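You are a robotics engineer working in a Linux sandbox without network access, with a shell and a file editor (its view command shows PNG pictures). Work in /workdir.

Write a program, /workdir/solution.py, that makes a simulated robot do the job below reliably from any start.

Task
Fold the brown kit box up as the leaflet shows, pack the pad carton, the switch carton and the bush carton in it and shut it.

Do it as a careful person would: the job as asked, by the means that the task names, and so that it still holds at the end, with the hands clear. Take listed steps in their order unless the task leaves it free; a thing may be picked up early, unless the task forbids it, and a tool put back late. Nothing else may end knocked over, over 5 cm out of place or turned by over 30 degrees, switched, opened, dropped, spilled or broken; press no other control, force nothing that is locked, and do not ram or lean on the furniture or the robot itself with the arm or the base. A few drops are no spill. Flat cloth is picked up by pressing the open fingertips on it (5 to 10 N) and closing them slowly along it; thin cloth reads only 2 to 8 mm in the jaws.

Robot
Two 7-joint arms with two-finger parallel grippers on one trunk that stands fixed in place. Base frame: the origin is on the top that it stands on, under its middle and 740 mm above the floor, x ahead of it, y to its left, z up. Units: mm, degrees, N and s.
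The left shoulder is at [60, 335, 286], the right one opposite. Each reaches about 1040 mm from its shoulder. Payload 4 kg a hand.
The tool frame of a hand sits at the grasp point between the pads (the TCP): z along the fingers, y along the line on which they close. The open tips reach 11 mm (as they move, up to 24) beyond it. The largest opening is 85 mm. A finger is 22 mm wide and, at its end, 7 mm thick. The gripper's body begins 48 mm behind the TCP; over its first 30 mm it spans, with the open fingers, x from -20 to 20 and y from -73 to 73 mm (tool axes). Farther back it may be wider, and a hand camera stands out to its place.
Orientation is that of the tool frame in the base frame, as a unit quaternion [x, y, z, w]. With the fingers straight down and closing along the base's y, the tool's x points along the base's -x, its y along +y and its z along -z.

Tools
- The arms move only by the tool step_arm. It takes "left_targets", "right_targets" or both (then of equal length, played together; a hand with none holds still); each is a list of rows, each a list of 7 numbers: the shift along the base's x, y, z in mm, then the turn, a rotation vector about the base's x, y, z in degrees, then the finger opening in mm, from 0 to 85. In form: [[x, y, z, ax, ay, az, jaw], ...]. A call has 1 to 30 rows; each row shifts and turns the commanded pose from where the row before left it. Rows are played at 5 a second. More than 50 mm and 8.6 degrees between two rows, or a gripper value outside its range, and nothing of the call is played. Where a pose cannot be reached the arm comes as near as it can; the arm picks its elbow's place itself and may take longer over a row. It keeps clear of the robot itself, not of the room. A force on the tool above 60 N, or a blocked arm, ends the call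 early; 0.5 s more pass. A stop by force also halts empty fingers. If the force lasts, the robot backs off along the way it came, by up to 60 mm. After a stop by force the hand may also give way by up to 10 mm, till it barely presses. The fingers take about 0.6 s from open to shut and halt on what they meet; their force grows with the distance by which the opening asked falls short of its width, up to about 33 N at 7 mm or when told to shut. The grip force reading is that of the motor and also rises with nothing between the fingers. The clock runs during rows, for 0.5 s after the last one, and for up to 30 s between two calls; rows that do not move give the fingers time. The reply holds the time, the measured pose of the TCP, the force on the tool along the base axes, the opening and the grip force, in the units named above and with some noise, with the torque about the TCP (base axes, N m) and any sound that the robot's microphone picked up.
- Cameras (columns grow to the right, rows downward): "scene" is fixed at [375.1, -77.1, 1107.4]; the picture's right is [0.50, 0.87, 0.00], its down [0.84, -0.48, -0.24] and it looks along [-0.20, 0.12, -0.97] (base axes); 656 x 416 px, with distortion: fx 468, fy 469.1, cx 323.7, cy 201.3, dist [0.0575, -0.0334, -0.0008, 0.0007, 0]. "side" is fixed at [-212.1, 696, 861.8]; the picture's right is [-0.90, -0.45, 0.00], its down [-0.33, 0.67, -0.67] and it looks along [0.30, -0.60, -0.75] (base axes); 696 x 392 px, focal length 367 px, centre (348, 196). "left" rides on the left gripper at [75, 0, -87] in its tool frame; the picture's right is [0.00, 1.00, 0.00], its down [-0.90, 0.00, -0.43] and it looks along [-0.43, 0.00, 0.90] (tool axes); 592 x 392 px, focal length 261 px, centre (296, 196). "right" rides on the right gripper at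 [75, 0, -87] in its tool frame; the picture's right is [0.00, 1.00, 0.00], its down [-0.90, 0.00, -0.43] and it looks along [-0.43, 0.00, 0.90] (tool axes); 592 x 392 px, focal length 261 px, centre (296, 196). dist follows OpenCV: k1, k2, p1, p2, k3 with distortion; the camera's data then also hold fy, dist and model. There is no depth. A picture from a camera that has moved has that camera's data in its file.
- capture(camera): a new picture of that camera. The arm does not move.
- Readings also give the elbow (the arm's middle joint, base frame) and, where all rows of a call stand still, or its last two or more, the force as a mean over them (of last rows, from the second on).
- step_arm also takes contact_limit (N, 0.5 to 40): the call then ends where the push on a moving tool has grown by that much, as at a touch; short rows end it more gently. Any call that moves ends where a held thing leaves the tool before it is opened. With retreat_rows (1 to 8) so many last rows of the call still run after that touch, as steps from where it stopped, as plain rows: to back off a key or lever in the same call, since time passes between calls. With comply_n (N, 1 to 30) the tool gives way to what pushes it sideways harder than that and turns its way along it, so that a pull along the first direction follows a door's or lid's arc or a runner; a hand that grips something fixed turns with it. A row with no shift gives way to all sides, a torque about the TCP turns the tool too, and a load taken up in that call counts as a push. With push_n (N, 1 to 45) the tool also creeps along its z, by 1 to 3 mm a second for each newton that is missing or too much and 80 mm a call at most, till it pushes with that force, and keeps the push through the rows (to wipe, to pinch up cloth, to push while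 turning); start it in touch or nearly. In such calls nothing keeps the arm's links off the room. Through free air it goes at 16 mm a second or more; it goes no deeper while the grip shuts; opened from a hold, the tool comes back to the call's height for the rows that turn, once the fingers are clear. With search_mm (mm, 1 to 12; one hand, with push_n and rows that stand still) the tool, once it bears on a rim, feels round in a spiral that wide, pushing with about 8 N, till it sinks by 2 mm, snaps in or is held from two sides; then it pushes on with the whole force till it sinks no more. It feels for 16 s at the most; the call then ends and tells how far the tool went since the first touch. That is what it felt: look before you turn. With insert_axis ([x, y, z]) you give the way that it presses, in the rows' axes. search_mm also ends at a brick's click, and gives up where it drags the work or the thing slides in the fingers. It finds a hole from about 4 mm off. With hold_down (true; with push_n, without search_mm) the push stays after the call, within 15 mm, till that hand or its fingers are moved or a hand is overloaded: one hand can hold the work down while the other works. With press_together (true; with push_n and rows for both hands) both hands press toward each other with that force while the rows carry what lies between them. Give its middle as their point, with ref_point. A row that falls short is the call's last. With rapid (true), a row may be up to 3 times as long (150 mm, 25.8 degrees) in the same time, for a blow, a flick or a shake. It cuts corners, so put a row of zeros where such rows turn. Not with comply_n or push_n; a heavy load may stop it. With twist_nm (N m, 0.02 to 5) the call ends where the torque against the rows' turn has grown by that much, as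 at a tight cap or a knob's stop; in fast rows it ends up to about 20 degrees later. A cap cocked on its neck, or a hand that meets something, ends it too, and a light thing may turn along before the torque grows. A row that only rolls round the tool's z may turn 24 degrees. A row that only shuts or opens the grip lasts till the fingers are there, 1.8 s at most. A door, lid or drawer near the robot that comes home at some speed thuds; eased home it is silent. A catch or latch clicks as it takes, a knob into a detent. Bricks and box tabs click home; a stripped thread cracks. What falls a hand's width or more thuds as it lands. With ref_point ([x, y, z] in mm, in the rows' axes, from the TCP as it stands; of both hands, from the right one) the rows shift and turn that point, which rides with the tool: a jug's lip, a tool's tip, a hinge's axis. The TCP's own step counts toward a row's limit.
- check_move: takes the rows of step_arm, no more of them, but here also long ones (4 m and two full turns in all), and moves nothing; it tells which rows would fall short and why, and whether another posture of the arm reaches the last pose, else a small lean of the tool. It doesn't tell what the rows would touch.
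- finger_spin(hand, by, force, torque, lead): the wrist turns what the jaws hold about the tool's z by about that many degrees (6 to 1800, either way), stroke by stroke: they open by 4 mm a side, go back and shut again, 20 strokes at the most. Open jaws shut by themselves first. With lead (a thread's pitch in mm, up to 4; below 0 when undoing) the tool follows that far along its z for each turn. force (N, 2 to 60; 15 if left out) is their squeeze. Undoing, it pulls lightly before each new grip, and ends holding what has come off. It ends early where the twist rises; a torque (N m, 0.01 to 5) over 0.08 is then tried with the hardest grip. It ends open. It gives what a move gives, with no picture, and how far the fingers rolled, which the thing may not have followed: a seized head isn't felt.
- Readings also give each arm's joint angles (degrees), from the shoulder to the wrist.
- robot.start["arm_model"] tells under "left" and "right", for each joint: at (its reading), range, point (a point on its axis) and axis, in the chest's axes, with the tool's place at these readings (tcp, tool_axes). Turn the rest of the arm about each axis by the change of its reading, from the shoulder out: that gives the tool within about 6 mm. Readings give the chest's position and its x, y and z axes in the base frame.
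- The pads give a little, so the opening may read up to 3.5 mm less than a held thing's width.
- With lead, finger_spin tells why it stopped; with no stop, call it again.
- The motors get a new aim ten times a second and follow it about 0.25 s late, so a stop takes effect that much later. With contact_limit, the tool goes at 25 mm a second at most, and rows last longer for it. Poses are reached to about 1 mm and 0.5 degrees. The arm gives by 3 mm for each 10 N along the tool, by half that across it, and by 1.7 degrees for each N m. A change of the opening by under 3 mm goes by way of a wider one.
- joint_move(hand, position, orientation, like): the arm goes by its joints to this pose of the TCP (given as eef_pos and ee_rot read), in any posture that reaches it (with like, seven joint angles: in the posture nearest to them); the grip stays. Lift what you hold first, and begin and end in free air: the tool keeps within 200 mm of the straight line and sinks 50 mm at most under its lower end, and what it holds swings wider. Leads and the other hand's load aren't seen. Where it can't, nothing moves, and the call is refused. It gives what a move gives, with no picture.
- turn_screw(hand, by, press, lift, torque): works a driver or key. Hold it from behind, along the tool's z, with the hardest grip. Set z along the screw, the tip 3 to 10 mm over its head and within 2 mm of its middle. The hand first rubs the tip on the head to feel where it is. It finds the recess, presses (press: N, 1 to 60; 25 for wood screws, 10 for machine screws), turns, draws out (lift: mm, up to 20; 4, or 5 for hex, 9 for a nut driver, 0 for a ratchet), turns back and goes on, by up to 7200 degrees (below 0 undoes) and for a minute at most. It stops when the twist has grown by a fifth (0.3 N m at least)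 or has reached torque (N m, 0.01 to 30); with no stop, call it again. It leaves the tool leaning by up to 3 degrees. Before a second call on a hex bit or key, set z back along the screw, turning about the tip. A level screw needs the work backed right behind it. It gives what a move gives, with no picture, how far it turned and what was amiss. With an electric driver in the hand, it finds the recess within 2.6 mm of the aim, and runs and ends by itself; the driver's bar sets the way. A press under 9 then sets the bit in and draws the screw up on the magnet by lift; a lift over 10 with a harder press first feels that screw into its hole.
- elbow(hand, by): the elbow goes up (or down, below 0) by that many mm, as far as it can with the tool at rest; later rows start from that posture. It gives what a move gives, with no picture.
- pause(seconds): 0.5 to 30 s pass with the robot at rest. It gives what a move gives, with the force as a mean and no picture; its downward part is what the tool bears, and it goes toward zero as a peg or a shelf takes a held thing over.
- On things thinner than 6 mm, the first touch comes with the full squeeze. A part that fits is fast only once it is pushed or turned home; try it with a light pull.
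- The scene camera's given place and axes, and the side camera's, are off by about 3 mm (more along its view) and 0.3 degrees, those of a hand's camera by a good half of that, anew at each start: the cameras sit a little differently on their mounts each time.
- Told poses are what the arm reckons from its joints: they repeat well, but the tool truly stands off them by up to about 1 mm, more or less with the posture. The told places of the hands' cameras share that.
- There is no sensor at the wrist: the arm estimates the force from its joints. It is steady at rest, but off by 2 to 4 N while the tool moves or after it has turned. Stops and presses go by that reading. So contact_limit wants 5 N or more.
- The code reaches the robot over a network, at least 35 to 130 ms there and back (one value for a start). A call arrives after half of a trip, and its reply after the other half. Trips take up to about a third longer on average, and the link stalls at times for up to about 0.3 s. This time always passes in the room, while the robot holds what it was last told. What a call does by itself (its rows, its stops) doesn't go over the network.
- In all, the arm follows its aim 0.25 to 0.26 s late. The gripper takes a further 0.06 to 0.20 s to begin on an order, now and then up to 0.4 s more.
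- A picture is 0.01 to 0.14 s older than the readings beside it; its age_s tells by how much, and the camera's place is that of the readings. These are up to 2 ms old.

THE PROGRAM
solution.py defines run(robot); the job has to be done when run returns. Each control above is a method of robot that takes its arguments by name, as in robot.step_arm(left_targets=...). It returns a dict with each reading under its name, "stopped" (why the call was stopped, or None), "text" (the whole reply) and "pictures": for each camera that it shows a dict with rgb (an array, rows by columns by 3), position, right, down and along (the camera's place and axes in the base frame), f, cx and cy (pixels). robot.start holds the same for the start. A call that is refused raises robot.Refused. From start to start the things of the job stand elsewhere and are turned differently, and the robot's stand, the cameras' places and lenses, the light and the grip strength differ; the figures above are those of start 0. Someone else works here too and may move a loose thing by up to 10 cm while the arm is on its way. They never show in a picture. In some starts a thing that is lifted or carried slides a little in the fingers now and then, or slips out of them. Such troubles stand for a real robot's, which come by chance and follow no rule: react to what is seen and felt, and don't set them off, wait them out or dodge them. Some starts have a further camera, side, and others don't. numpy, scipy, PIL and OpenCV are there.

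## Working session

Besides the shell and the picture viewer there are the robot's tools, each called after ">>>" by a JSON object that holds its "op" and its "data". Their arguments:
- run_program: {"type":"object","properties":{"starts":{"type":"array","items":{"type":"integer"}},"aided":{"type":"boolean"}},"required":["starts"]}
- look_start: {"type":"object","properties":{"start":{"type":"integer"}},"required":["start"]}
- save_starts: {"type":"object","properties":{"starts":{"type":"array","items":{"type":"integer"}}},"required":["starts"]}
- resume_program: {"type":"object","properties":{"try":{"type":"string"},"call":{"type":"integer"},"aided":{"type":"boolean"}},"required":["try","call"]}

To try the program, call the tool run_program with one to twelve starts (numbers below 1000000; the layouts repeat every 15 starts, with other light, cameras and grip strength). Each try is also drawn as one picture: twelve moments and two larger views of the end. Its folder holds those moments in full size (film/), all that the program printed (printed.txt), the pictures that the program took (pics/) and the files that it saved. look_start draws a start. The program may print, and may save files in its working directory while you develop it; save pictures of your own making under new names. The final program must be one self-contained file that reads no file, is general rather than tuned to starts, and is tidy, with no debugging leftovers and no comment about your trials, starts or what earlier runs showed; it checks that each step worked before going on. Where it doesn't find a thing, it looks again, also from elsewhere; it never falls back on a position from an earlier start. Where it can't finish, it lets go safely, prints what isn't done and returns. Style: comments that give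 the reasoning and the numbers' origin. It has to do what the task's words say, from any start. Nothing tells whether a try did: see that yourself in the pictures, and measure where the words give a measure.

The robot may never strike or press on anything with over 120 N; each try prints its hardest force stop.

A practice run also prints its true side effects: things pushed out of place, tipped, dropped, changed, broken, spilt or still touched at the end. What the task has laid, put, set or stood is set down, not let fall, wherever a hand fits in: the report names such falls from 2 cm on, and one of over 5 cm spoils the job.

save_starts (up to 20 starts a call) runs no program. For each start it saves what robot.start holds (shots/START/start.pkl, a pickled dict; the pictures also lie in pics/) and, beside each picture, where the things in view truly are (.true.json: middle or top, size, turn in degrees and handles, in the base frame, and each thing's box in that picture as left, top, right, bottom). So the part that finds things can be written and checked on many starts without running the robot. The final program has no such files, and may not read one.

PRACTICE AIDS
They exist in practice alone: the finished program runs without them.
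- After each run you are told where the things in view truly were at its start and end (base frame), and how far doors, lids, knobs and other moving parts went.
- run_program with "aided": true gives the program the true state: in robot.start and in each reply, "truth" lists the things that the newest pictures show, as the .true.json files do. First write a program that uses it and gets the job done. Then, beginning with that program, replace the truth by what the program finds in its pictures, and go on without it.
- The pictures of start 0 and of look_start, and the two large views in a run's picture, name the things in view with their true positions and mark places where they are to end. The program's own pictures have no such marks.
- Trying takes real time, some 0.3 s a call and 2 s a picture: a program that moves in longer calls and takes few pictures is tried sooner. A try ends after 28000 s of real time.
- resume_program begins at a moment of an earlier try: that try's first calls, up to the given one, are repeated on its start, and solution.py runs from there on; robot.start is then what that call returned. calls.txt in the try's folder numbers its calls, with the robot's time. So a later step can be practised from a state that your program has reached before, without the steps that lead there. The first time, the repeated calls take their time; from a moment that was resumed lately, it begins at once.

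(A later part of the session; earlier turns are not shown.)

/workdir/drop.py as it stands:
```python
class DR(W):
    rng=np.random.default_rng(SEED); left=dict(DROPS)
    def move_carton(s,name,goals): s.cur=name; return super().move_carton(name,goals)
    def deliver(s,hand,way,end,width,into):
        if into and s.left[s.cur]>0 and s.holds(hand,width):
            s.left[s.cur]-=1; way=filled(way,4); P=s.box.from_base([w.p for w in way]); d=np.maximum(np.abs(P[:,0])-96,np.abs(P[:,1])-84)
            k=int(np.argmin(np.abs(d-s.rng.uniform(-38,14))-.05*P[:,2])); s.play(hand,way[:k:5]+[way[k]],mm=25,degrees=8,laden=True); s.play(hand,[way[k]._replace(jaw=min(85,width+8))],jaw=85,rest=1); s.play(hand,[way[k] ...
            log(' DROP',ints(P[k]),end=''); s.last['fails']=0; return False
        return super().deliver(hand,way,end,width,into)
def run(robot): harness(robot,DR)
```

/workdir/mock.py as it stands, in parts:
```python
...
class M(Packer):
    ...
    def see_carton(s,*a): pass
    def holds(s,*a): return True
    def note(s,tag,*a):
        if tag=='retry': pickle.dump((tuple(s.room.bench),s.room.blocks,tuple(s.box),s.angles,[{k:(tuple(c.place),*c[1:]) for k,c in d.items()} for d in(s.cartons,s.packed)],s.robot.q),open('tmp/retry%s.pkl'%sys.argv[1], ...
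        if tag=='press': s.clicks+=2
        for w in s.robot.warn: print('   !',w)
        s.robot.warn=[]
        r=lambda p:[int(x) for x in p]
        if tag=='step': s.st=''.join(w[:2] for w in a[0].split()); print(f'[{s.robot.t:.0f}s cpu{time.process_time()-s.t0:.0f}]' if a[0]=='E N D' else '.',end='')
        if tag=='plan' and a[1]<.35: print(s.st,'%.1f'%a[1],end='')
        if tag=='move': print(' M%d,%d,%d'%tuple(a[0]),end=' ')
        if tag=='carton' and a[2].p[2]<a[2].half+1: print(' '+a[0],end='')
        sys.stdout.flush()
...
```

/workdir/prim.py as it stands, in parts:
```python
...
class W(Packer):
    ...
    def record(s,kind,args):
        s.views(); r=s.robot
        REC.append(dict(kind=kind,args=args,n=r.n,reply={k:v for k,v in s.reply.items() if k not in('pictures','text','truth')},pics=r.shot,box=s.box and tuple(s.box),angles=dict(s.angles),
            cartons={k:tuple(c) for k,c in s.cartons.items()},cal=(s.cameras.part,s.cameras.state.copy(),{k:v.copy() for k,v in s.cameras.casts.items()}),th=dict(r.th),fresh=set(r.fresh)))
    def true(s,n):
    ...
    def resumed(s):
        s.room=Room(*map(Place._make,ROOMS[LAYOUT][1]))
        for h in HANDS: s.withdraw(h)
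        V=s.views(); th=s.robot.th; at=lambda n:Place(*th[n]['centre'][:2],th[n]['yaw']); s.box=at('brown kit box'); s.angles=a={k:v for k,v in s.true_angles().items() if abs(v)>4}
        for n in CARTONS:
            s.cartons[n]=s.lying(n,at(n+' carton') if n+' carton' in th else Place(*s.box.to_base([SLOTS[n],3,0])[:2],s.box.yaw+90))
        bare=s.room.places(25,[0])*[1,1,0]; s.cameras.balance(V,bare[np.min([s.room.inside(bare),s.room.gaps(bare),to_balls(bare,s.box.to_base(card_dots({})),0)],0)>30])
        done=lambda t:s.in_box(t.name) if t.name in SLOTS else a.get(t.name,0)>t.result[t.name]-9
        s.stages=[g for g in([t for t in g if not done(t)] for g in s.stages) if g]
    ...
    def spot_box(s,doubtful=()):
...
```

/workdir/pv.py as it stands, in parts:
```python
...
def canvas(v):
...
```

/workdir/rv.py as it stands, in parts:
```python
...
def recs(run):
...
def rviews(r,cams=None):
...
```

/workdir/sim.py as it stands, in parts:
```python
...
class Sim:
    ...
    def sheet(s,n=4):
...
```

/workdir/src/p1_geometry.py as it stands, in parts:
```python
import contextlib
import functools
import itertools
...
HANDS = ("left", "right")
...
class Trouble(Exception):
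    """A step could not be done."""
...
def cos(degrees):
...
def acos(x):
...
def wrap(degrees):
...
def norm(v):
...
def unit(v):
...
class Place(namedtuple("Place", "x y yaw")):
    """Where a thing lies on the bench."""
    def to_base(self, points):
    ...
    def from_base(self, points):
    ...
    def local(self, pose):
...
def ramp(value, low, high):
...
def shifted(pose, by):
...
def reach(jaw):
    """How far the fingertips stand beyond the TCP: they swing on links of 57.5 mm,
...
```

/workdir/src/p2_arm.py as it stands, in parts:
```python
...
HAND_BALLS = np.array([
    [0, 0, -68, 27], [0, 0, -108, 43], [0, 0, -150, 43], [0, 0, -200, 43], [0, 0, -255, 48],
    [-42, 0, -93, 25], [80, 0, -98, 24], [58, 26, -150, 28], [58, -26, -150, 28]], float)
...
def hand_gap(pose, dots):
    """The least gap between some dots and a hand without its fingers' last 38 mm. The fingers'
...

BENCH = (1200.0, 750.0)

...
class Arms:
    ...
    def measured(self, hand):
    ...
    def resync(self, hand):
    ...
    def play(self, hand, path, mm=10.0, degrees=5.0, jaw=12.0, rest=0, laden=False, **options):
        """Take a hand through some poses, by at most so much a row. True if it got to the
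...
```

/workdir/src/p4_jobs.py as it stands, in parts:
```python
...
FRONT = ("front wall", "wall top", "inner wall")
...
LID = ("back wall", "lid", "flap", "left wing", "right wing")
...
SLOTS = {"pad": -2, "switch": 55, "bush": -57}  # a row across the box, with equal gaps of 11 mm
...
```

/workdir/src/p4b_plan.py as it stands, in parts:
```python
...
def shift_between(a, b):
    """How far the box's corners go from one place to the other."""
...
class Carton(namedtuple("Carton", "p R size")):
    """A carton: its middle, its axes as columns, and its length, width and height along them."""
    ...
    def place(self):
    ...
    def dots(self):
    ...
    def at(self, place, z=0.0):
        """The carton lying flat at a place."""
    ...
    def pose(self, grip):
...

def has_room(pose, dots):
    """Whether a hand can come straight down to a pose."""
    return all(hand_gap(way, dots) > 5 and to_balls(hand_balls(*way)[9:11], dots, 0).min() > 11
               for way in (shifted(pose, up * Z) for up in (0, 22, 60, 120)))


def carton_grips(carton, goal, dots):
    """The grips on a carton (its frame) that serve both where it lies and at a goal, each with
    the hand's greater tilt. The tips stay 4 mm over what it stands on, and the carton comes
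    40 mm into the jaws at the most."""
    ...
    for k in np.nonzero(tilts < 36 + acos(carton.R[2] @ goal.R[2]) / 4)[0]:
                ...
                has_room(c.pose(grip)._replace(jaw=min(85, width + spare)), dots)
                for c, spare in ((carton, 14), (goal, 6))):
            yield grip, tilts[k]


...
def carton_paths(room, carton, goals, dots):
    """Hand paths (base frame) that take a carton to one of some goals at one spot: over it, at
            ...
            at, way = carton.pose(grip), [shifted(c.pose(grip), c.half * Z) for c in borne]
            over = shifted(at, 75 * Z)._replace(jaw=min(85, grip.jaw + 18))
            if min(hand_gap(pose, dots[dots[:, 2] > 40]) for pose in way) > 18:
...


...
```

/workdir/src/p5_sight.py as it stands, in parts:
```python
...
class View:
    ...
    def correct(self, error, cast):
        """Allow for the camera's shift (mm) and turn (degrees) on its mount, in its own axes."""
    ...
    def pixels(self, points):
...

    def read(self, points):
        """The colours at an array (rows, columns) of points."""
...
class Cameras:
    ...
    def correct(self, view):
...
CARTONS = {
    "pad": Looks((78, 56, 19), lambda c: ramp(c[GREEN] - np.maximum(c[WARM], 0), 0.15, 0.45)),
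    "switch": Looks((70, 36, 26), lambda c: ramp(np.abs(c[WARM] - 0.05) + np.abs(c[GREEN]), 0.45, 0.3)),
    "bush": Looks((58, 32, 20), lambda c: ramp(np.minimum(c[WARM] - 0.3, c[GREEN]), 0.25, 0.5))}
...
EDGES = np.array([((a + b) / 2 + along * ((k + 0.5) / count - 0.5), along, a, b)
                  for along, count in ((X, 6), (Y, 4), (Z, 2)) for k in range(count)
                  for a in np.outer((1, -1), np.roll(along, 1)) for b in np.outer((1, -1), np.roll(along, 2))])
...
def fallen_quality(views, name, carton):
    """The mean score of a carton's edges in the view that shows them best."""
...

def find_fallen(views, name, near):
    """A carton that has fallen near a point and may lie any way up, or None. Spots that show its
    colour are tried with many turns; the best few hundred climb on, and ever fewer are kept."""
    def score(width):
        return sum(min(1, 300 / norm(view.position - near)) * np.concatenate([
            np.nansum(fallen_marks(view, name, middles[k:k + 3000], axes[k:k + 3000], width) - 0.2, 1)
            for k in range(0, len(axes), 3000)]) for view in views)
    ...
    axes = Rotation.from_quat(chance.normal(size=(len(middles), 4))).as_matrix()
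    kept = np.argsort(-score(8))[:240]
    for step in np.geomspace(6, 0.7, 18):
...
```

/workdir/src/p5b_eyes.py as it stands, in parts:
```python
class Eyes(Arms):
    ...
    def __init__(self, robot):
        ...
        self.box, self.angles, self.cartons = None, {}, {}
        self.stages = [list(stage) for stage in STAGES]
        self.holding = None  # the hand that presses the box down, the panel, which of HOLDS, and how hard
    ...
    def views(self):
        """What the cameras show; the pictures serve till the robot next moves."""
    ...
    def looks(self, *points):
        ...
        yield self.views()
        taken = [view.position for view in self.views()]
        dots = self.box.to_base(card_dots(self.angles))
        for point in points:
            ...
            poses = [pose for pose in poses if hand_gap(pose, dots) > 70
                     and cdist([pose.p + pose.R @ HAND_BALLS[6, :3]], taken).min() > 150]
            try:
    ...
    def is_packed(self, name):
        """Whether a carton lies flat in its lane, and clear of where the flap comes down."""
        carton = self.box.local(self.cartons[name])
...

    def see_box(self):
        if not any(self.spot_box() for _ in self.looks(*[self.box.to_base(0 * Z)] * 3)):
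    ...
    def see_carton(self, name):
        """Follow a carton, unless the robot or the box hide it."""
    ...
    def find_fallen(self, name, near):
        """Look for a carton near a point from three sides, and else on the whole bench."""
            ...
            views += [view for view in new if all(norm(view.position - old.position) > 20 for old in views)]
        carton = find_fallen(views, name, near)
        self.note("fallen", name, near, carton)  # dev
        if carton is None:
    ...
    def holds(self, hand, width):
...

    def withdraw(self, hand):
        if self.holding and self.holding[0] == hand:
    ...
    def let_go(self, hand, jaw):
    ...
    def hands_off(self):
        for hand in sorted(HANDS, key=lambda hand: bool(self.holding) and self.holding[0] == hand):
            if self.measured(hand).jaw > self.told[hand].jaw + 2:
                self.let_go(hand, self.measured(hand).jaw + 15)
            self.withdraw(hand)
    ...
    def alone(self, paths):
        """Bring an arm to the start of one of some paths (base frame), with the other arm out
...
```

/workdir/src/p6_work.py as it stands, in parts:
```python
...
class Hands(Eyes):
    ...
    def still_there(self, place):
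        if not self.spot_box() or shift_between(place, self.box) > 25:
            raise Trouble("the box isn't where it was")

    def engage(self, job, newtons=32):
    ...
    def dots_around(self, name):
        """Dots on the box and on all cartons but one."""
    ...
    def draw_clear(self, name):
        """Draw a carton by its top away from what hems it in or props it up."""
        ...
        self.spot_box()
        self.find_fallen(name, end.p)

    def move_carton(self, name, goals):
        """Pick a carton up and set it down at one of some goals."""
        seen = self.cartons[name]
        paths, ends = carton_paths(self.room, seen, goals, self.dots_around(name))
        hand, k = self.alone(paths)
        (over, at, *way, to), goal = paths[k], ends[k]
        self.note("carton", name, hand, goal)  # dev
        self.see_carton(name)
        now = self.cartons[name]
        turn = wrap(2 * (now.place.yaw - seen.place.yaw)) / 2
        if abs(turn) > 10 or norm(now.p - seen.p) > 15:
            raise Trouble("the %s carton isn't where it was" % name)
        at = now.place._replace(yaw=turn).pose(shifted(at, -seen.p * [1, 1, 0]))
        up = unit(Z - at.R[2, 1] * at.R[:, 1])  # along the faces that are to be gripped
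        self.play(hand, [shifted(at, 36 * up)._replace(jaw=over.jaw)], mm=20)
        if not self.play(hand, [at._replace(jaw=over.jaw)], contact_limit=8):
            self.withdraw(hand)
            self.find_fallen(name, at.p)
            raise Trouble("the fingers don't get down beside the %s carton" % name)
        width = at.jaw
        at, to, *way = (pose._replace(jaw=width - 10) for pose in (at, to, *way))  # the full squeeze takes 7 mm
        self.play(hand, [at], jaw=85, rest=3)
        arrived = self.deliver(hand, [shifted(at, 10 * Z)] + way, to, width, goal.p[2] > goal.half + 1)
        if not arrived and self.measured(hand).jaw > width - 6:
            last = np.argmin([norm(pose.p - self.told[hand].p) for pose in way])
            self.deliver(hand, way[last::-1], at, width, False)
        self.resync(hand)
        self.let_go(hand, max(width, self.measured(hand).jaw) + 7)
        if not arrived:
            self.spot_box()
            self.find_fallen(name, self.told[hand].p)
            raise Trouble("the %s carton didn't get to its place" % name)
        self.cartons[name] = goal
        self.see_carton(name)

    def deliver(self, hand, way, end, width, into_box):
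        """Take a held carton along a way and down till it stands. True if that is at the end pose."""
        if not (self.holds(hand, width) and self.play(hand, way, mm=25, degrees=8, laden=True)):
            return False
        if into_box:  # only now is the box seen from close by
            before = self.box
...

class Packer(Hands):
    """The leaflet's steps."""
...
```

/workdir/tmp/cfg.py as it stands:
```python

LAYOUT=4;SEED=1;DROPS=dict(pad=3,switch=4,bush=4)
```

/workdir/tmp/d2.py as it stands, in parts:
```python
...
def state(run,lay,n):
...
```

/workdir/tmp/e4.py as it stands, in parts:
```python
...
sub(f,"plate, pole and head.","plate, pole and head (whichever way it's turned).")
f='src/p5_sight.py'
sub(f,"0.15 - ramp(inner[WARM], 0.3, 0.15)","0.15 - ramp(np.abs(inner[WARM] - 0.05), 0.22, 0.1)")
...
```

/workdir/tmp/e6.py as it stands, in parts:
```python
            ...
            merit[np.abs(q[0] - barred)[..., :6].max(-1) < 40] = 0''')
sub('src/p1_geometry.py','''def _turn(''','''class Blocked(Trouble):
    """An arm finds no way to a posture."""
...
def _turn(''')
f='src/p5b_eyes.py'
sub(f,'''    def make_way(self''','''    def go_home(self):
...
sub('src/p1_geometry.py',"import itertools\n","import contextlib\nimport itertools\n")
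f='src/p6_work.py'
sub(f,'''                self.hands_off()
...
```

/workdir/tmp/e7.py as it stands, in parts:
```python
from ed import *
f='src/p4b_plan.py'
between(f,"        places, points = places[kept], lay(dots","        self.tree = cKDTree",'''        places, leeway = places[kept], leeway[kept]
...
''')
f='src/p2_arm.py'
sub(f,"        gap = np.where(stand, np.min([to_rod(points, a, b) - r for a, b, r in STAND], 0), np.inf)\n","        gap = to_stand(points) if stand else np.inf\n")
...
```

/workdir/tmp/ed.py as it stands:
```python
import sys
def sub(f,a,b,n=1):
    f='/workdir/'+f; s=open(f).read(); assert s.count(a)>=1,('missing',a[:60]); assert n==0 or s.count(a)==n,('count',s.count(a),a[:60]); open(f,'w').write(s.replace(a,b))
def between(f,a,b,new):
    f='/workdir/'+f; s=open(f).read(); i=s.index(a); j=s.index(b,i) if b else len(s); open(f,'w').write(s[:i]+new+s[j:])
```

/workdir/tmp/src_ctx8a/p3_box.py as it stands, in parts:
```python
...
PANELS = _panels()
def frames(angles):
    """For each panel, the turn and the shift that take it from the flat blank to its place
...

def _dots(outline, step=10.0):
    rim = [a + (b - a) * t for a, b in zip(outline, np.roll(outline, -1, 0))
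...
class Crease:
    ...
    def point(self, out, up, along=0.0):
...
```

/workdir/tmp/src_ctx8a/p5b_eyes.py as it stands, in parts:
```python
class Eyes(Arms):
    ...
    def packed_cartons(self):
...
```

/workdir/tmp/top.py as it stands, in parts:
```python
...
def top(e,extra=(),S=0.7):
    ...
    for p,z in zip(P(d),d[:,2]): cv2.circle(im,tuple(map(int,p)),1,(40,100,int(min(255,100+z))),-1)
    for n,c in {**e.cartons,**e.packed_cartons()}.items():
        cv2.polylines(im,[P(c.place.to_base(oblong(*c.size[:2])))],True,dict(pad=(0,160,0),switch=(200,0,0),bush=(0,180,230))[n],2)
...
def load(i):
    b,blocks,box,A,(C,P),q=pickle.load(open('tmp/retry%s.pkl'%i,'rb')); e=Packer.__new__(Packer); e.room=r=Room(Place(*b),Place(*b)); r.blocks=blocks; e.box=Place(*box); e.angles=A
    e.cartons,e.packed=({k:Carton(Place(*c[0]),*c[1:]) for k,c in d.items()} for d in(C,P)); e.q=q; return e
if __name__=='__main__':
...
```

View /workdir/tmp/a.jpg

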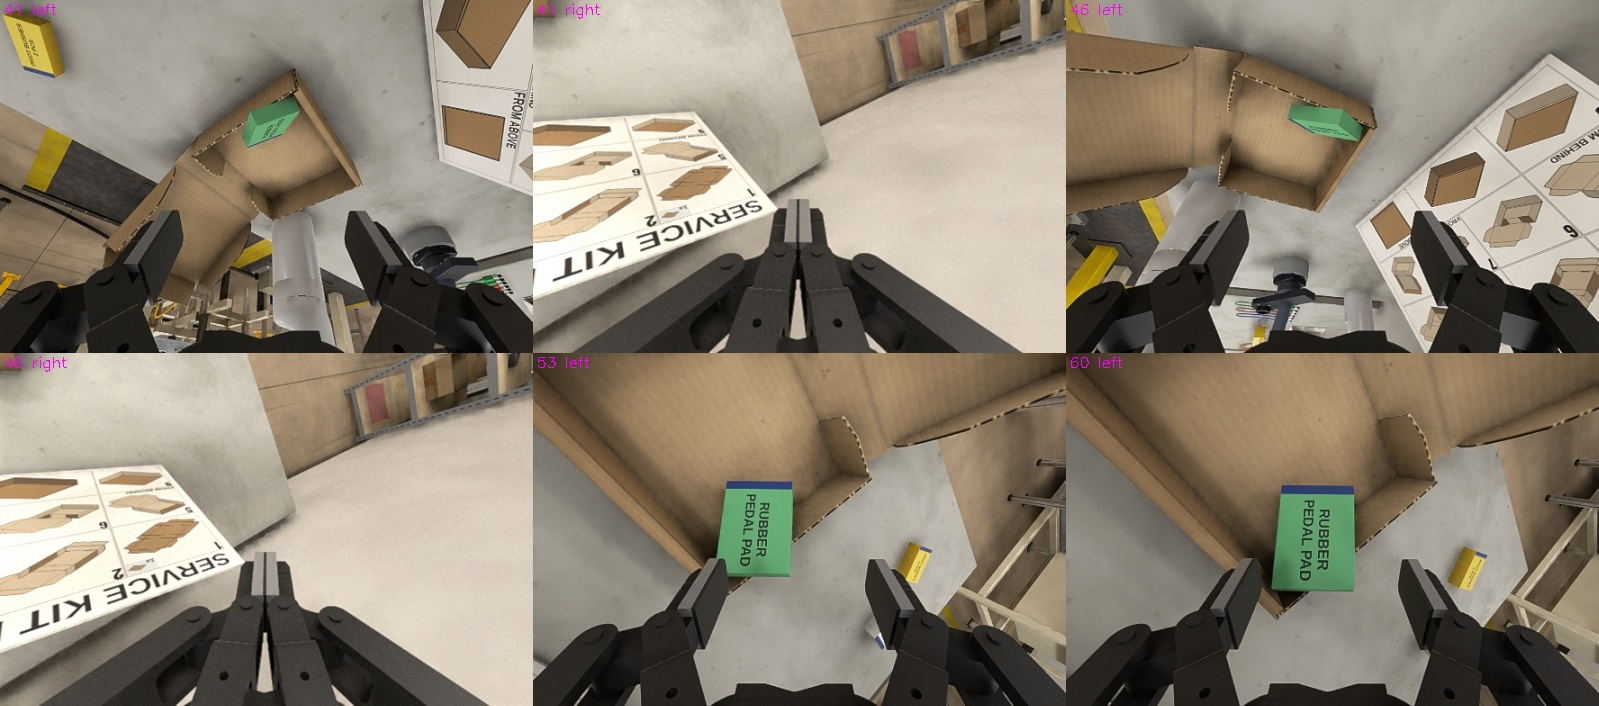

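```bash
cd /workdir && cat > tmp/e1.py <<'EOF'
from ed import *
between('src/p4b_plan.py','def has_room(','def carton_grips(','''def raised(pose, by):
    """A pose moved upward in the plane of the pads."""
    return shifted(pose, by * unit(Z - pose.R[2, 1] * pose.R[:, 1]))


def has_room(pose, dots):
    """Whether a hand can come down to a pose."""
    return all(hand_gap(way, dots) > 5 and finger_gap(way, dots) > 2.5 for way in (
        pose, raised(pose, 18), raised(pose, 36), shifted(pose, 75 * Z), shifted(pose, 130 * Z)))


''')
sub('src/p4b_plan.py','((carton, 14), (goal, 6))','((carton, 16), (goal, 7))')
sub('src/p4b_plan.py','min(85, grip.jaw + 18)','min(85, grip.jaw + 16)')
sub('src/p2_arm.py','''BENCH = (1200.0''','''def finger_gap(pose, dots):
    x, y, z = np.abs((dots - pose.p) @ pose.R - (reach(pose.jaw) - 20) * Z).T
    return np.max([x - 11, np.abs(y - pose.jaw / 2 - 6.5) - 6.5, z - 20], 0).min()


BENCH = (1200.0''')
f='src/p6_work.py'
between(f,'        up = unit(Z - at.R','        if not self.play(hand, [at._r','''        self.play(hand, [raised(at, 36)._replace(jaw=over.jaw)], mm=20)
''')
sub(f,'''            self.find_fallen(name, at.p)
''','''            self.find_fallen(name, at.p)
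            if norm(self.cartons[name].p - now.p) < 6:
                self.draw_clear(name)
''')
sub(f,'''            self.spot_box()
            self.find_fallen(name, self.told[hand].p)''','''            self.dropped.add(name)
            self.find_fallen(name, self.told[hand].p)''')
sub(f,'''        self.spot_box()
        self.find_fallen(name, end.p)''','''        self.find_fallen(name, end.p)''')
sub(f,'''        self.cartons[name] = goal
''','''        self.cartons[name] = goal
        self.dropped.discard(name)
''')
f='src/p5b_eyes.py'
sub(f,'''        self.stages = [list''','''        self.dropped = set()  # cartons that have slipped and not yet been set down by hand
        self.stages = [list''')
between(f,'        """Whether a carton lies flat in its lane','    def see_box','''        """Whether a carton has been laid flat in its lane, clear of where the flap comes down."""
        carton = self.box.local(self.cartons[name])
        in_lane = (np.abs(carton.dots[:, :2] - (SLOTS[name], 6)) < (carton.size[1] / 2 + 8, 72)).all()
        return in_lane and carton.flat and name not in self.dropped

''')
sub(f,'''        carton = find_fallen(views, name, near)
''','''        self.spot_box()
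        carton = find_fallen(views, name, near)
''')
EOF
./py tmp/e1.py; ./build prim.py e.py tmp/cfg.py drop.py
```

```text
(no output)
```

>>> {"op": "resume_program", "data": {"try": "041_start49", "call": 415, "aided": true}}

```text
start 49: the program ran to its end; ended at 616 s after 14 calls; force stops 0; side effects: none; picture: runs/043_start49/film.png
truly, at the start (base frame, mm): brown kit box middle [264.0, 379.0, 2.0], turned 112.0 degrees; pad carton middle [474.0, 504.0, 10.0], turned 115.0 degrees; brown kit box inside top [263.0, 378.0, 3.0], turned 112.0 degrees; switch carton middle [526.0, 617.0, 13.0], turned 127.0 degrees; bush carton middle [427.0, 650.0, 10.0], turned -18.0 degrees; leaflet middle [483.0, 125.0, 133.0], turned -148.0 degrees; brown kit box right front ear middle [322.0, 536.0, 2.0], turned to -0.0 degrees (shut 90.0, open 0.0); brown kit box inner wall middle [424.0, 445.0, 2.0], turned to -0.0 degrees (shut 90.0, open 0.0); brown kit box wall top middle [397.0, 434.0, 2.0], turned to -0.0 degrees (shut 90.0, open 0.0); brown kit box front wall middle [369.0, 422.0, 2.0], turned to -0.0 degrees (shut 90.0, open 0.0); brown kit box right side middle [218.0, 493.0, 2.0], turned to 0.0 degrees (shut 90.0, open 0.0); brown kit box left front ear middle [415.0, 308.0, 2.0], turned to -0.0 degrees (shut 90.0, open 0.0); brown kit box left side middle [311.0, 265.0, 2.0], turned to 0.0 degrees (shut 90.0, open 0.0); brown kit box left back ear middle [207.0, 223.0, 2.0], turned to 0.0 degrees (shut 90.0, open 0.0); brown kit box right back ear middle [114.0, 450.0, 2.0], turned to 0.0 degrees (shut 90.0, open 0.0); brown kit box back wall middle [160.0, 336.0, 2.0], turned to -0.0 degrees (shut 90.0, open 0.0)
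truly, at the end (base frame, mm): brown kit box middle [272.0, 368.0, 2.0], turned 36.0 degrees; pad carton middle [574.0, 450.0, 10.0], turned 115.0 degrees; brown kit box inside top [271.0, 369.0, 3.0], turned 36.0 degrees; switch carton middle [526.0, 617.0, 13.0], turned 127.0 degrees; bush carton middle [427.0, 650.0, 10.0], turned -18.0 degrees; brown kit box wall top middle [322.0, 301.0, 55.0], turned to 88.9 degrees (shut 90.0, open 0.0); brown kit box inner wall middle [320.0, 304.0, 29.0], turned to 90.4 degrees (shut 90.0, open 0.0); brown kit box front wall middle [324.0, 298.0, 28.0], turned to 89.5 degrees (shut 90.0, open 0.0); brown kit box lid flap middle [122.0, 573.0, 155.0], turned to 60.6 degrees (shut 90.0, open 0.0); brown kit box left side middle [195.0, 311.0, 28.0], turned to 89.7 degrees (shut 90.0, open 0.0); brown kit box right side middle [350.0, 425.0, 28.0], turned to 89.4 degrees (shut 90.0, open 0.0); brown kit box left back ear middle [168.0, 396.0, 28.0], turned to 88.2 degrees (shut 90.0, open 0.0); brown kit box right back ear middle [277.0, 476.0, 28.0], turned to 87.2 degrees (shut 90.0, open 0.0); brown kit box back wall middle [209.0, 455.0, 18.0], turned to 38.1 degrees (shut 90.0, open 0.0); brown kit box lid middle [158.0, 524.0, 84.0], turned to -0.6 degrees (shut 90.0, open 0.0); brown kit box right lid wing middle [236.0, 569.0, 102.0], turned to 96.1 degrees (shut 90.0, open 0.0)
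truly, parts that move: brown kit box right front ear turns from 90 (shut) to 0 (open) degrees: -0 at the start, -0 to -0 on the way, -0 at the end; brown kit box inner wall turns from 90 (shut) to 0 (open) degrees: -0 at the start, -0 to 90.4 on the way, 90.4 at the end; brown kit box wall top turns from 90 (shut) to 0 (open) degrees: -0 at the start, -0 to 88.9 on the way, 88.9 at the end; brown kit box front wall turns from 90 (shut) to 0 (open) degrees: -0 at the start, -0 to 89.5 on the way, 89.5 at the end; brown kit box right side turns from 90 (shut) to 0 (open) degrees: 0 at the start, 0 to 89.4 on the way, 89.4 at the end; brown kit box left front ear turns from 90 (shut) to 0 (open) degrees: -0 at the start, -0 to -0 on the way, -0 at the end; brown kit box left side turns from 90 (shut) to 0 (open) degrees: 0 at the start, 0 to 89.7 on the way, 89.7 at the end; brown kit box left back ear turns from 90 (shut) to 0 (open) degrees: 0 at the start, 0 to 88.2 on the way, 88.2 at the end
```

```bash
cd /workdir; ./lg 1 | sed 's/ LOOK#[0-9]*//g' | grep -v "didn't get to its"
```

```text
== 043_start49
 -> inwa=90 frwa=90 wato=89 fl=61 risi=89 lesi=90 lebaea=88 ribaea=87 bawa=38 riwi=96 lewi=94
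FAILED Traceback (most recent call last):
  File "solution.py",line 2512,in harness
    try: d.survey(); d.work(); d.go_home(); log('\nDONE t%.0f'%d.reply['time_s'])
                     ~~~~~~^^
  File "solution.py",line 2369,in work
    step = self.arrange(self.stages,elsewhere)
  File "solution.py",line 1945,in arrange
    jobs.append([step.job(angles,step.name,step.top) for step in stage])
                 ~~~~~~~~^^^^^^^^^^^^^^^^^^^^^^^^^^^^^
  File "solution.py",line 802,in ear_job
    now,front = angles[name],"front" in name
                 ~~~~~~^^^^^^
KeyError: 'left front ear'
```

```bash
cd /workdir && ./py - <<'EOF'
from ed import *
sub('prim.py',"        for n in CARTONS:\n            s.cartons[n]=s.lying","        if max(a.get(k,0) for k in FRONT+LID)>80: a.update({k:90 for k in FRONT+('left front ear','right front ear','left side','right side') if k not in a})\n        if max(a.get(k,0) for k in LID)>30: a.update({k:88 for k in ('left back ear','right back ear') if k not in a})\n        if a.get('back wall',0)>20: a.update({k:v for k,v in {'left wing':95,'right wing':95,'flap':62}.items() if k not in a})\n        for n in CARTONS:\n            s.cartons[n]=s.lying")
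EOF
./build prim.py e.py tmp/cfg.py drop.py
```

```text
(no output)
```

>>> {"op": "resume_program", "data": {"try": "041_start49", "call": 415, "aided": true}}

```text
start 49: the program ran to its end; ended at 1821 s after 783 calls; force stops 0; side effects: kit box lid is still touched; kit switch was dropped, not set down; switch carton was let fall 7 cm into its place; picture: runs/044_start49/film.png
truly, at the start (base frame, mm): brown kit box middle [264.0, 379.0, 2.0], turned 112.0 degrees; pad carton middle [474.0, 504.0, 10.0], turned 115.0 degrees; brown kit box inside top [263.0, 378.0, 3.0], turned 112.0 degrees; switch carton middle [526.0, 617.0, 13.0], turned 127.0 degrees; bush carton middle [427.0, 650.0, 10.0], turned -18.0 degrees; leaflet middle [483.0, 125.0, 133.0], turned -148.0 degrees; brown kit box right front ear middle [322.0, 536.0, 2.0], turned to -0.0 degrees (shut 90.0, open 0.0); brown kit box inner wall middle [424.0, 445.0, 2.0], turned to -0.0 degrees (shut 90.0, open 0.0); brown kit box wall top middle [397.0, 434.0, 2.0], turned to -0.0 degrees (shut 90.0, open 0.0); brown kit box front wall middle [369.0, 422.0, 2.0], turned to -0.0 degrees (shut 90.0, open 0.0); brown kit box right side middle [218.0, 493.0, 2.0], turned to 0.0 degrees (shut 90.0, open 0.0); brown kit box left front ear middle [415.0, 308.0, 2.0], turned to -0.0 degrees (shut 90.0, open 0.0); brown kit box left side middle [311.0, 265.0, 2.0], turned to 0.0 degrees (shut 90.0, open 0.0); brown kit box left back ear middle [207.0, 223.0, 2.0], turned to 0.0 degrees (shut 90.0, open 0.0); brown kit box right back ear middle [114.0, 450.0, 2.0], turned to 0.0 degrees (shut 90.0, open 0.0); brown kit box back wall middle [160.0, 336.0, 2.0], turned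 to -0.0 degrees (shut 90.0, open 0.0)
truly, at the end (base frame, mm): brown kit box inside top [224.0, 350.0, 3.0], turned 15.0 degrees; brown kit box right lid wing middle [311.0, 374.0, 30.0], turned to 95.3 degrees (shut 90.0, open 0.0); brown kit box right side middle [317.0, 374.0, 28.0], turned to 89.7 degrees (shut 90.0, open 0.0); brown kit box lid middle [223.0, 353.0, 51.0], turned to 91.8 degrees (shut 90.0, open 0.0); brown kit box right front ear middle [311.0, 286.0, 28.0], turned to 89.6 degrees (shut 90.0, open 0.0); brown kit box right back ear middle [267.0, 446.0, 28.0], turned to 91.1 degrees (shut 90.0, open 0.0); brown kit box wall top middle [247.0, 268.0, 55.0], turned to 87.9 degrees (shut 90.0, open 0.0); brown kit box lid flap middle [245.0, 275.0, 26.0], turned to 88.5 degrees (shut 90.0, open 0.0); brown kit box inner wall middle [246.0, 272.0, 29.0], turned to 91.3 degrees (shut 90.0, open 0.0); brown kit box front wall middle [247.0, 265.0, 28.0], turned to 89.5 degrees (shut 90.0, open 0.0); brown kit box back wall middle [201.0, 432.0, 28.0], turned to 90.6 degrees (shut 90.0, open 0.0); brown kit box left lid wing middle [136.0, 326.0, 30.0], turned to 93.0 degrees (shut 90.0, open 0.0); brown kit box left side middle [131.0, 323.0, 28.0], turned to 89.7 degrees (shut 90.0, open 0.0); leaflet middle [483.0, 125.0, 133.0], turned -148.0 degrees
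truly, parts that move: brown kit box right front ear turns from 90 (shut) to 0 (open) degrees: -0 at the start, -0 to 89.6 on the way, 89.6 at the end; brown kit box inner wall turns from 90 (shut) to 0 (open) degrees: -0 at the start, -0 to 91.3 on the way, 91.3 at the end; brown kit box wall top turns from 90 (shut) to 0 (open) degrees: -0 at the start, -0 to 88.9 on the way, 87.9 at the end; brown kit box front wall turns from 90 (shut) to 0 (open) degrees: -0 at the start, -0 to 89.8 on the way, 89.5 at the end; brown kit box right side turns from 90 (shut) to 0 (open) degrees: 0 at the start, 0 to 89.7 on the way, 89.7 at the end; brown kit box left front ear turns from 90 (shut) to 0 (open) degrees: -0 at the start, -0 to 89.8 on the way, 89.6 at the end; brown kit box left side turns from 90 (shut) to 0 (open) degrees: 0 at the start, 0 to 89.7 on the way, 89.7 at the end; brown kit box left back ear turns from 90 (shut) to 0 (open) degrees: 0 at the start, 0 to 90 on the way, 89.6 at the end
Trying again, as the pad carton didn't get to its place.
Trying again, as the pad carton didn't get to its place.
Trying again, as the pad carton didn't get to its place.
Trying again, as the pad carton didn't get to its place.
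Trying again, as the switch carton didn't get to its place.
Trying again, as the switch carton didn't get to its place.
Trying again, as the switch carton didn't get to its place.
Trying again, as the switch carton didn't get to its place.
Trying again, as the bush carton didn't get to its place.
Trying again, as the bush carton didn't get to its place.
Trying again, as the bush carton didn't get to its place.
Trying again, as the bush carton didn't get to its place.
```

```bash
cd /workdir; ./lg 1 | sed 's/ LOOK#[0-9]*//g' | grep -v "didn't get to its"
```

```text
== 044_start49
 -> inwa=90 frwa=90 wato=89 fl=61 risi=89 lesi=90 lebaea=88 ribaea=87 bawa=38 riwi=96 lewi=94
#14 t616 pa [272,367,36]  C pad l [268,368,126] DROP [83,-33,99] -> rifrea=90 FALLEN#45 pad [71,-29,44,44] true [71,-29,43,44]
#45 t654 pa [272,368,36]  C pad r [194,150,4] C pad r [268,369,126] DROP [-108,-71,98] -> lefrea=90 FALLEN#96 pad [-134,-80,40,89] true [-132,-81,39,90]
#96 t737 pa [273,368,36]  C pad r [194,150,7] | put 17 F[0,0,7] FALLEN#130 pad [-192,-126,10,1] true [-191,-127,10,0]
#130 t798 pa [273,368,37]  C pad r [270,370,127] DROP [-65,-41,98] FALLEN#165 pad [-57,-30,41,49] true [-57,-30,38,48]
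#165 t854 pa [273,368,36]  DRAG pad r FALLEN#187 pad [-58,-32,39,39] true [-56,-32,38,41] DRAG pad r FALLEN#210 pad [-57,-33,38,42] true [-56,-33,38,40] C pad l [269,368,126] | put 5 F[1,0,-1]
#231 t994 sw [272,366,36]  C switch l [315,400,126] DROP [107,12,94] FALLEN#260 switch [113,13,20,87] true [112,12,18,90]
#260 t1023 sw [272,366,36]  C switch l [424,521,33] C switch l [314,400,126] DROP [74,7,94] FALLEN#306 switch [70,-7,27,64] true [76,-8,16,0]
#306 t1085 sw [272,365,36]  (ERR switch [-5,-3,11] ) C switch r [194,150,-63] (ERR switch [-5,-3,11] ) | put 21 F[-3,-2,2] C switch r [314,400,126] (switch#335 [-7,-6,5] ) (ERR switch [-5,-6,-5] ) DROP [-80,-67,95] FALLEN#360 switch [-82,-34,40,89] true [-81,-35,38,90]
#360 t1159 sw [272,365,36]  C switch l [477,432,125] C switch l [315,400,126] DROP [101,-18,94] FALLEN#408 switch [112,-17,19,88] true [112,-17,18,90]
#408 t1226 sw [272,365,36]  C switch l [460,450,-127] C switch l [314,399,126]
#446 t1278 bu [272,365,36]  C bush l [223,334,126] DROP [78,26,98] FALLEN#479 bush [67,25,39,5] true [67,24,39,0]
#479 t1326 bu [272,364,36]  C bush l [442,468,-42] C bush l [223,333,126] DROP [86,-5,98] FALLEN#527 bush [75,-5,42,74] true [78,-5,38,10]
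#527 t1395 bu [272,365,36]  C bush r [495,344,110] | put 12 F[0,1,2] (ERR bush [4,1,-6] ) C bush l [223,333,126] (ERR bush [4,1,-6] ) DROP [24,-47,98] FALLEN#584 bush [13,-46,36,89] true [14,-47,36,90]
#584 t1488 bu [273,365,36]  DRAG bush l FALLEN#607 bush [1,-46,40,53] true [1,-46,39,130] DRAG bush l (box [5,-8,0] ) FALLEN#628 bush [-14,-48,26,34] true [-13,-48,26,150] C bush l [424,485,-56] C bush l [223,324,125] DROP [97,13,98] FALLEN#676 bush [80,14,46,59] true [80,15,43,110]
#676 t1651 bu [272,354,35]  C bush r [512,361,178] | put 6 F[2,1,0] C bush l [223,324,125]
#721 MOVE [272,354,35] [247,380,375] -> bawa=36
#737 t1751 li [246,379,15] l0 h13 0.8 | wings F[0,1,2] -> ribaea=90 bawa=90 li=53 | stop F[-1,3,1] -> li=64 | flap F[3,-1,-2] -> fl=105 bawa=85 li=71 | down F[-1,-2,10] -> fl=110 li=80 | in F[-1,3,9] | shut F[-1,-1,2] -> fl=86 bawa=88 li=94 g90
DONE t1820
```

```bash
cd /workdir && cat > tmp/ff.py <<'EOF'
from rv import *
def cases(run):
    R=recs(run)
    for i,r in enumerate(R):
        if r['kind']=='fallen':
            j=max(k for k in range(i) if R[k]['kind']=='look' and R[k]['args']==(0,)); V=[]; part,state,casts=r['cal']
            for q in R[j:i]:
                if q['kind']=='look':
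                    for v in rviews(q).values():
                        v.correct(state[part[v.camera]],casts[v.camera])
                        if all(norm(v.position-o.position)>20 for o in V): V.append(v)
            yield r,V
def show(v,c):
    x,y=v.pixels(c.p); h=int(v.focal[0]*75/norm(c.p-v.position)); k=80/h
    im=cv2.resize(cv2.getRectSubPix(canvas(v),(2*h,2*h),(float(x),float(y))),(160,160),interpolation=cv2.INTER_CUBIC)
    for px,py in (v.pixels(EDGES[:,0]*c.size@c.R.T+c.p)-[x,y])*k+80: cv2.circle(im,(int(px),int(py)),1,(0,0,255),-1)
    return im
if __name__=='__main__':
  ims=[]
  for run in sys.argv[1:]:
    for r,V in cases(run):
        n,near=r['args']; t=r['th'][n+' carton']; t0=time.time(); c=find_fallen(V,n,near,*([Place(*r['box']),r['angles']] if find_fallen.__code__.co_argcount>3 else [])); tt=min(t['tilt'],180-t['tilt'])
        if c is None: print(r['n'],n,'NONE'); continue
        e=norm(c.p-t['centre']); a=acos(abs(c.R[2,2]))-tt; print(r['n'],n[0],'%.0f %.0f q%.2f %.0fs'%(e,a,fallen_quality(V,n,c),time.time()-t0),end=' | ')
        if e>5 or abs(a)>12: ims+=([show(v,c) for v in sorted(V,key=lambda v:norm(v.position-c.p)) if (np.abs(v.pixels(c.p)-v.centre)<v.centre).all()]+[np.zeros((160,160,3),np.uint8)]*5)[:5]
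  if ims: sheet(ims,10,'tmp/a.jpg')
  print({n:recs(run)[-1]['th'][n+' carton']['tilt'] for n in CARTONS})
EOF
./py tmp/ff.py 044_start49
```

```text
45 p 1 1 q0.82 7s | 96 p 1 -0 q0.80 9s | 130 p 0 0 q0.69 6s | 165 p 3 1 q0.80 8s | 187 p 2 -1 q0.83 10s | 210 p 2 1 q0.76 9s | 260 s 2 -2 q0.71 7s | 306 s 13 63 q0.63 9s | 360 s 2 -1 q0.78 10s | 408 s 1 -3 q0.72 8s | 479 b 1 10 q0.72 8s | 527 b 5 65 q0.75 6s | 584 b 1 -0 q0.82 7s | 607 b 2 3 q0.75 6s | 628 b 2 4 q0.82 7s | 676 b 3 -9 q0.65 6s | {'pad': 0, 'switch': 0, 'bush': 180}
```

View /workdir/tmp/a.jpg

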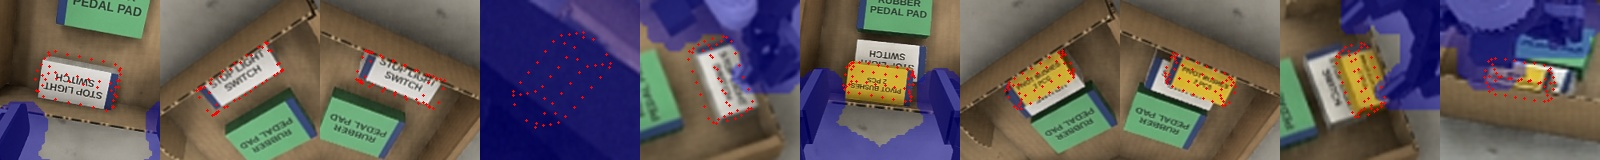

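```bash
cd /workdir && cat > tmp/e1.py <<'EOF'
from ed import *
f='src/p5_sight.py'
sub('src/p1_geometry.py','import functools','import copy\nimport functools')
sub(f,'''    def read(self, points):''','''    def past(self, outlines, point):
        """A copy in which those of some flat outlines are blank that stand before a point."""
        view = copy.copy(self)
        hidden = np.zeros(self.colours.shape[:2], np.uint8)
        for outline in outlines:
            sides = np.subtract([self.position, point], outline[0]) @ np.cross(*np.diff(outline[:3], axis=0))
            if sides.prod() < 0 and ((outline - self.position) @ self.axes[2]).min() > 10:
                cv2.fillPoly(hidden, [self.pixels(outline).round().astype(np.int32)], 1)
        view.colours = np.where(cv2.dilate(hidden, None, iterations=2)[..., None], np.float32("nan"), self.colours)
        return view

    def read(self, points):''')
sub(f,'def find_fallen(views, name, near):','def find_fallen(views, name, near, panels):')
sub(f,'''    def score(width):
        return sum(min''','''    def score(width):
        on_a_face = 4 * ramp(acos(np.abs(axes[:, 2]).max(1)), 15, 2)  # that is the likelier
        return on_a_face + sum(min''')
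sub(f,'''    kept = np.argsort(-score(8))[:240]''','''    views = [view.past(panels, middles[0]) for view in views]
    kept = np.argsort(-score(8))[:240]''')
sub('src/p3_box.py','''def _dots(outline''','''def outlines(angles):
    return [PANELS[name].outline @ turn.T + shift for name, (turn, shift) in frames(angles).items()]


def _dots(outline''')
f='src/p5b_eyes.py'
sub(f,'carton = find_fallen(views, name, near)','carton = find_fallen(views, name, near, [self.box.to_base(panel) for panel in outlines(self.angles)])')
sub(f,'''                     and cdist([pose.p + pose.R @ HAND_BALLS[6, :3]], taken).min() > 150]''','''                     and (unit(taken - point) @ unit(pose.p + pose.R @ HAND_BALLS[6, :3] - point)).max() < cos(33)]''')
sub(f,'''        taken = [view.position for view in self.views()]
''','''        taken = [view.position for view in self.views() if view.camera in HANDS]
''')
f='src/p6_work.py'
sub(f,'''        self.dropped.discard(name)
        self.see_carton(name)
''','''        self.dropped.discard(name)
        self.see_carton(name) if seen.flat else self.find_fallen(name, goal.p)
''')
sub(f,'''        if not (self.holds(hand, width) and self.play(hand, way, mm=25''','''        if into_box:  # no pause high up: at once down to just over the other cartons
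            way = way + [shifted(end, 32 * Z)]
        if not (self.holds(hand, width) and self.play(hand, way, mm=25''')
sub(f,'''        self.see_carton(name)
        now = self.cartons[name]
''','''        self.see_carton(name)
        self.still_there(self.box)
        now = self.cartons[name]
''')
sub('tmp/ff.py',"*([Place(*r['box']),r['angles']] if find_fallen.__code__.co_argcount>3 else [])","[Place(*r['box']).to_base(o) for o in outlines(r['angles'])]")
EOF
./py tmp/e1.py; ./py tmp/ff.py 044_start49; grep -c UNSEEN runs/03[6-9]*/log.txt runs/04*/log.txt | grep -v ':0'
```

```text
45 p 1 1 q0.82 7s | 96 p 2 -1 q0.80 10s | 130 p 1 2 q0.69 6s | 165 p 3 1 q0.80 8s | 187 p 2 1 q0.82 8s | 210 p 1 2 q0.79 8s | 260 s 1 -2 q0.72 7s | 306 s 3 2 q0.74 7s | 360 s 2 -1 q0.79 10s | 408 s 1 -2 q0.72 9s | 479 b 1 5 q0.66 7s | 527 b 1 -3 q0.59 7s | 584 b 1 -1 q0.82 8s | 607 b 1 1 q0.73 6s | 628 b 1 4 q0.82 6s | 676 b 2 1 q0.61 7s | {'pad': 0, 'switch': 0, 'bush': 180}
```

```bash
cd /workdir && cat > tmp/e1.py <<'EOF'
from ed import *
f='src/p6_work.py'
between(f,'    def move_carton(','class Packer(','''    def move_carton(self, name, goals):
        """Pick a carton up and set it down at one of some goals."""
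        seen, box = self.cartons[name], self.box
        paths, ends = carton_paths(self.room, seen, goals, self.dots_around(name))
        hand, k = self.alone(paths)
        (over, at, *way, to), goal = paths[k], ends[k]
        self.note("carton", name, hand, goal)  # dev
        self.spot_box()
        self.see_carton(name)
        now = self.cartons[name]
        turn = wrap(2 * (now.place.yaw - seen.place.yaw)) / 2
        if abs(turn) > 10 or norm(now.p - seen.p) > 15 or shift_between(box, self.box) > 15:
            raise Trouble("the %s carton or the box isn't where it was" % name)
        at = now.place._replace(yaw=turn).pose(shifted(at, -seen.p * [1, 1, 0]))
        self.play(hand, [raised(at, 36)._replace(jaw=over.jaw)], mm=20)
        if not self.play(hand, [at._replace(jaw=over.jaw)], contact_limit=8):
            self.withdraw(hand)
            self.find_fallen(name, at.p)
            if norm(self.cartons[name].p - now.p) < 6:
                self.draw_clear(name)
            raise Trouble("the fingers don't get down beside the %s carton" % name)
        width = at.jaw
        at, to, *way = (pose._replace(jaw=width - 10) for pose in (at, to, *way))  # the full squeeze takes 7 mm
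        self.play(hand, [at], jaw=85, rest=3)
        arrived = self.holds(hand, width) and self.deliver(
            hand, [shifted(at, 10 * Z)] + way, to, box if goal.p[2] > goal.half + 1 else None)
        if not arrived and self.is_laden(hand) and norm(self.told[hand].p - at.p) > 3:
            last = np.argmin([norm(pose.p - self.told[hand].p) for pose in way])
            self.deliver(hand, way[last::-1], at)
        self.resync(hand)
        self.let_go(hand, max(width, self.measured(hand).jaw) + 7)
        if not arrived:
            self.dropped.add(name)
            self.find_fallen(name, self.told[hand].p)
            raise Trouble("the %s carton didn't get to its place" % name)
        self.cartons[name] = goal
        self.dropped.discard(name)
        self.see_carton(name) if seen.flat else self.find_fallen(name, goal.p)

    def deliver(self, hand, way, end, box=None):
        """Take a held carton along a way and down till it stands. True if that is at the end pose,
        which may have been planned inside the box at some place."""
        low = [shifted(end, 32 * Z)] if box else []  # no pause high up, but just over the other cartons
        if not self.play(hand, way + low, mm=25, degrees=8, laden=True):
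            return False
        if box and self.spot_box():  # only now is it seen from close by
            if shift_between(box, self.box) > 25:
                return False
            end = end._replace(p=self.box.to_base(box.from_base(end.p)))
        for limit in (6, 8):  # the force reading's own swings can end a first go
            above = self.told[hand].p[2] - end.p[2]
            if above > 7 and self.is_laden(hand):
                self.play(hand, [shifted(end, above * Z), shifted(end, -3 * Z)], laden=True, contact_limit=limit)
        self.note("put", hand, self.measured(hand).p[2] - end.p[2])  # dev
        # It may have slid down in the fingers; in the box it may also stand on another carton.
        return self.is_laden(hand) and self.measured(hand).p[2] < end.p[2] + (16 if box else 25)


''')
sub(f,'self.note("carton", name, hand, goal)  # dev','self.note("carton", name, hand, goal)  # dev')
f='src/p5b_eyes.py'
sub(f,'''    def withdraw(self, hand):''','''    def is_laden(self, hand):
        return self.measured(hand).jaw > self.told[hand].jaw + 2

    def withdraw(self, hand):''')
sub(f,'''            if self.measured(hand).jaw > self.told[hand].jaw + 2:
''','''            if self.is_laden(hand):
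''')
sub('drop.py','''def deliver(s,hand,way,end,width,into):
''','''def deliver(s,hand,way,end,into=None):
        width=end.jaw+10
''')
sub('drop.py','deliver(hand,way,end,width,into)','deliver(hand,way,end,into)')
sub('mock.py',"    def holds(s,*a): return True\n","    def holds(s,*a): return True\n    is_laden=holds\n")
sub('mock.py',"[{k:(tuple(c.place),*c[1:]) for k,c in d.items()} for d in(s.cartons,s.packed)]","{k:tuple(c) for k,c in s.cartons.items()}")
sub('tmp/top.py',"A,(C,P),q=","A,C,q=")
sub('tmp/top.py',"e.cartons,e.packed=({k:Carton(Place(*c[0]),*c[1:]) for k,c in d.items()} for d in(C,P))","e.cartons={k:Carton(*c) for k,c in C.items()}; e.dropped=set()")
sub('tmp/top.py',"{**e.cartons,**e.packed_cartons()}","e.cartons")
EOF
./py tmp/e1.py; printf '\nLAYOUT=10;SEED=2;DROPS=dict(pad=3,switch=3,bush=3)\n' > tmp/cfg.py; ./py - <<'EOF'
from ed import *
sub('prim.py',"        for h in HANDS: s.withdraw(h)\n        V=","        for h in HANDS: s.withdraw(h)\n        s.home=dict(left=np.array([.8,23,-42,82,16,81,137]),right=np.array([-48,38,-89,92,38,88,137.]))\n        V=")
EOF
./build prim.py e.py tmp/cfg.py drop.py
```

```text
(no output)
```

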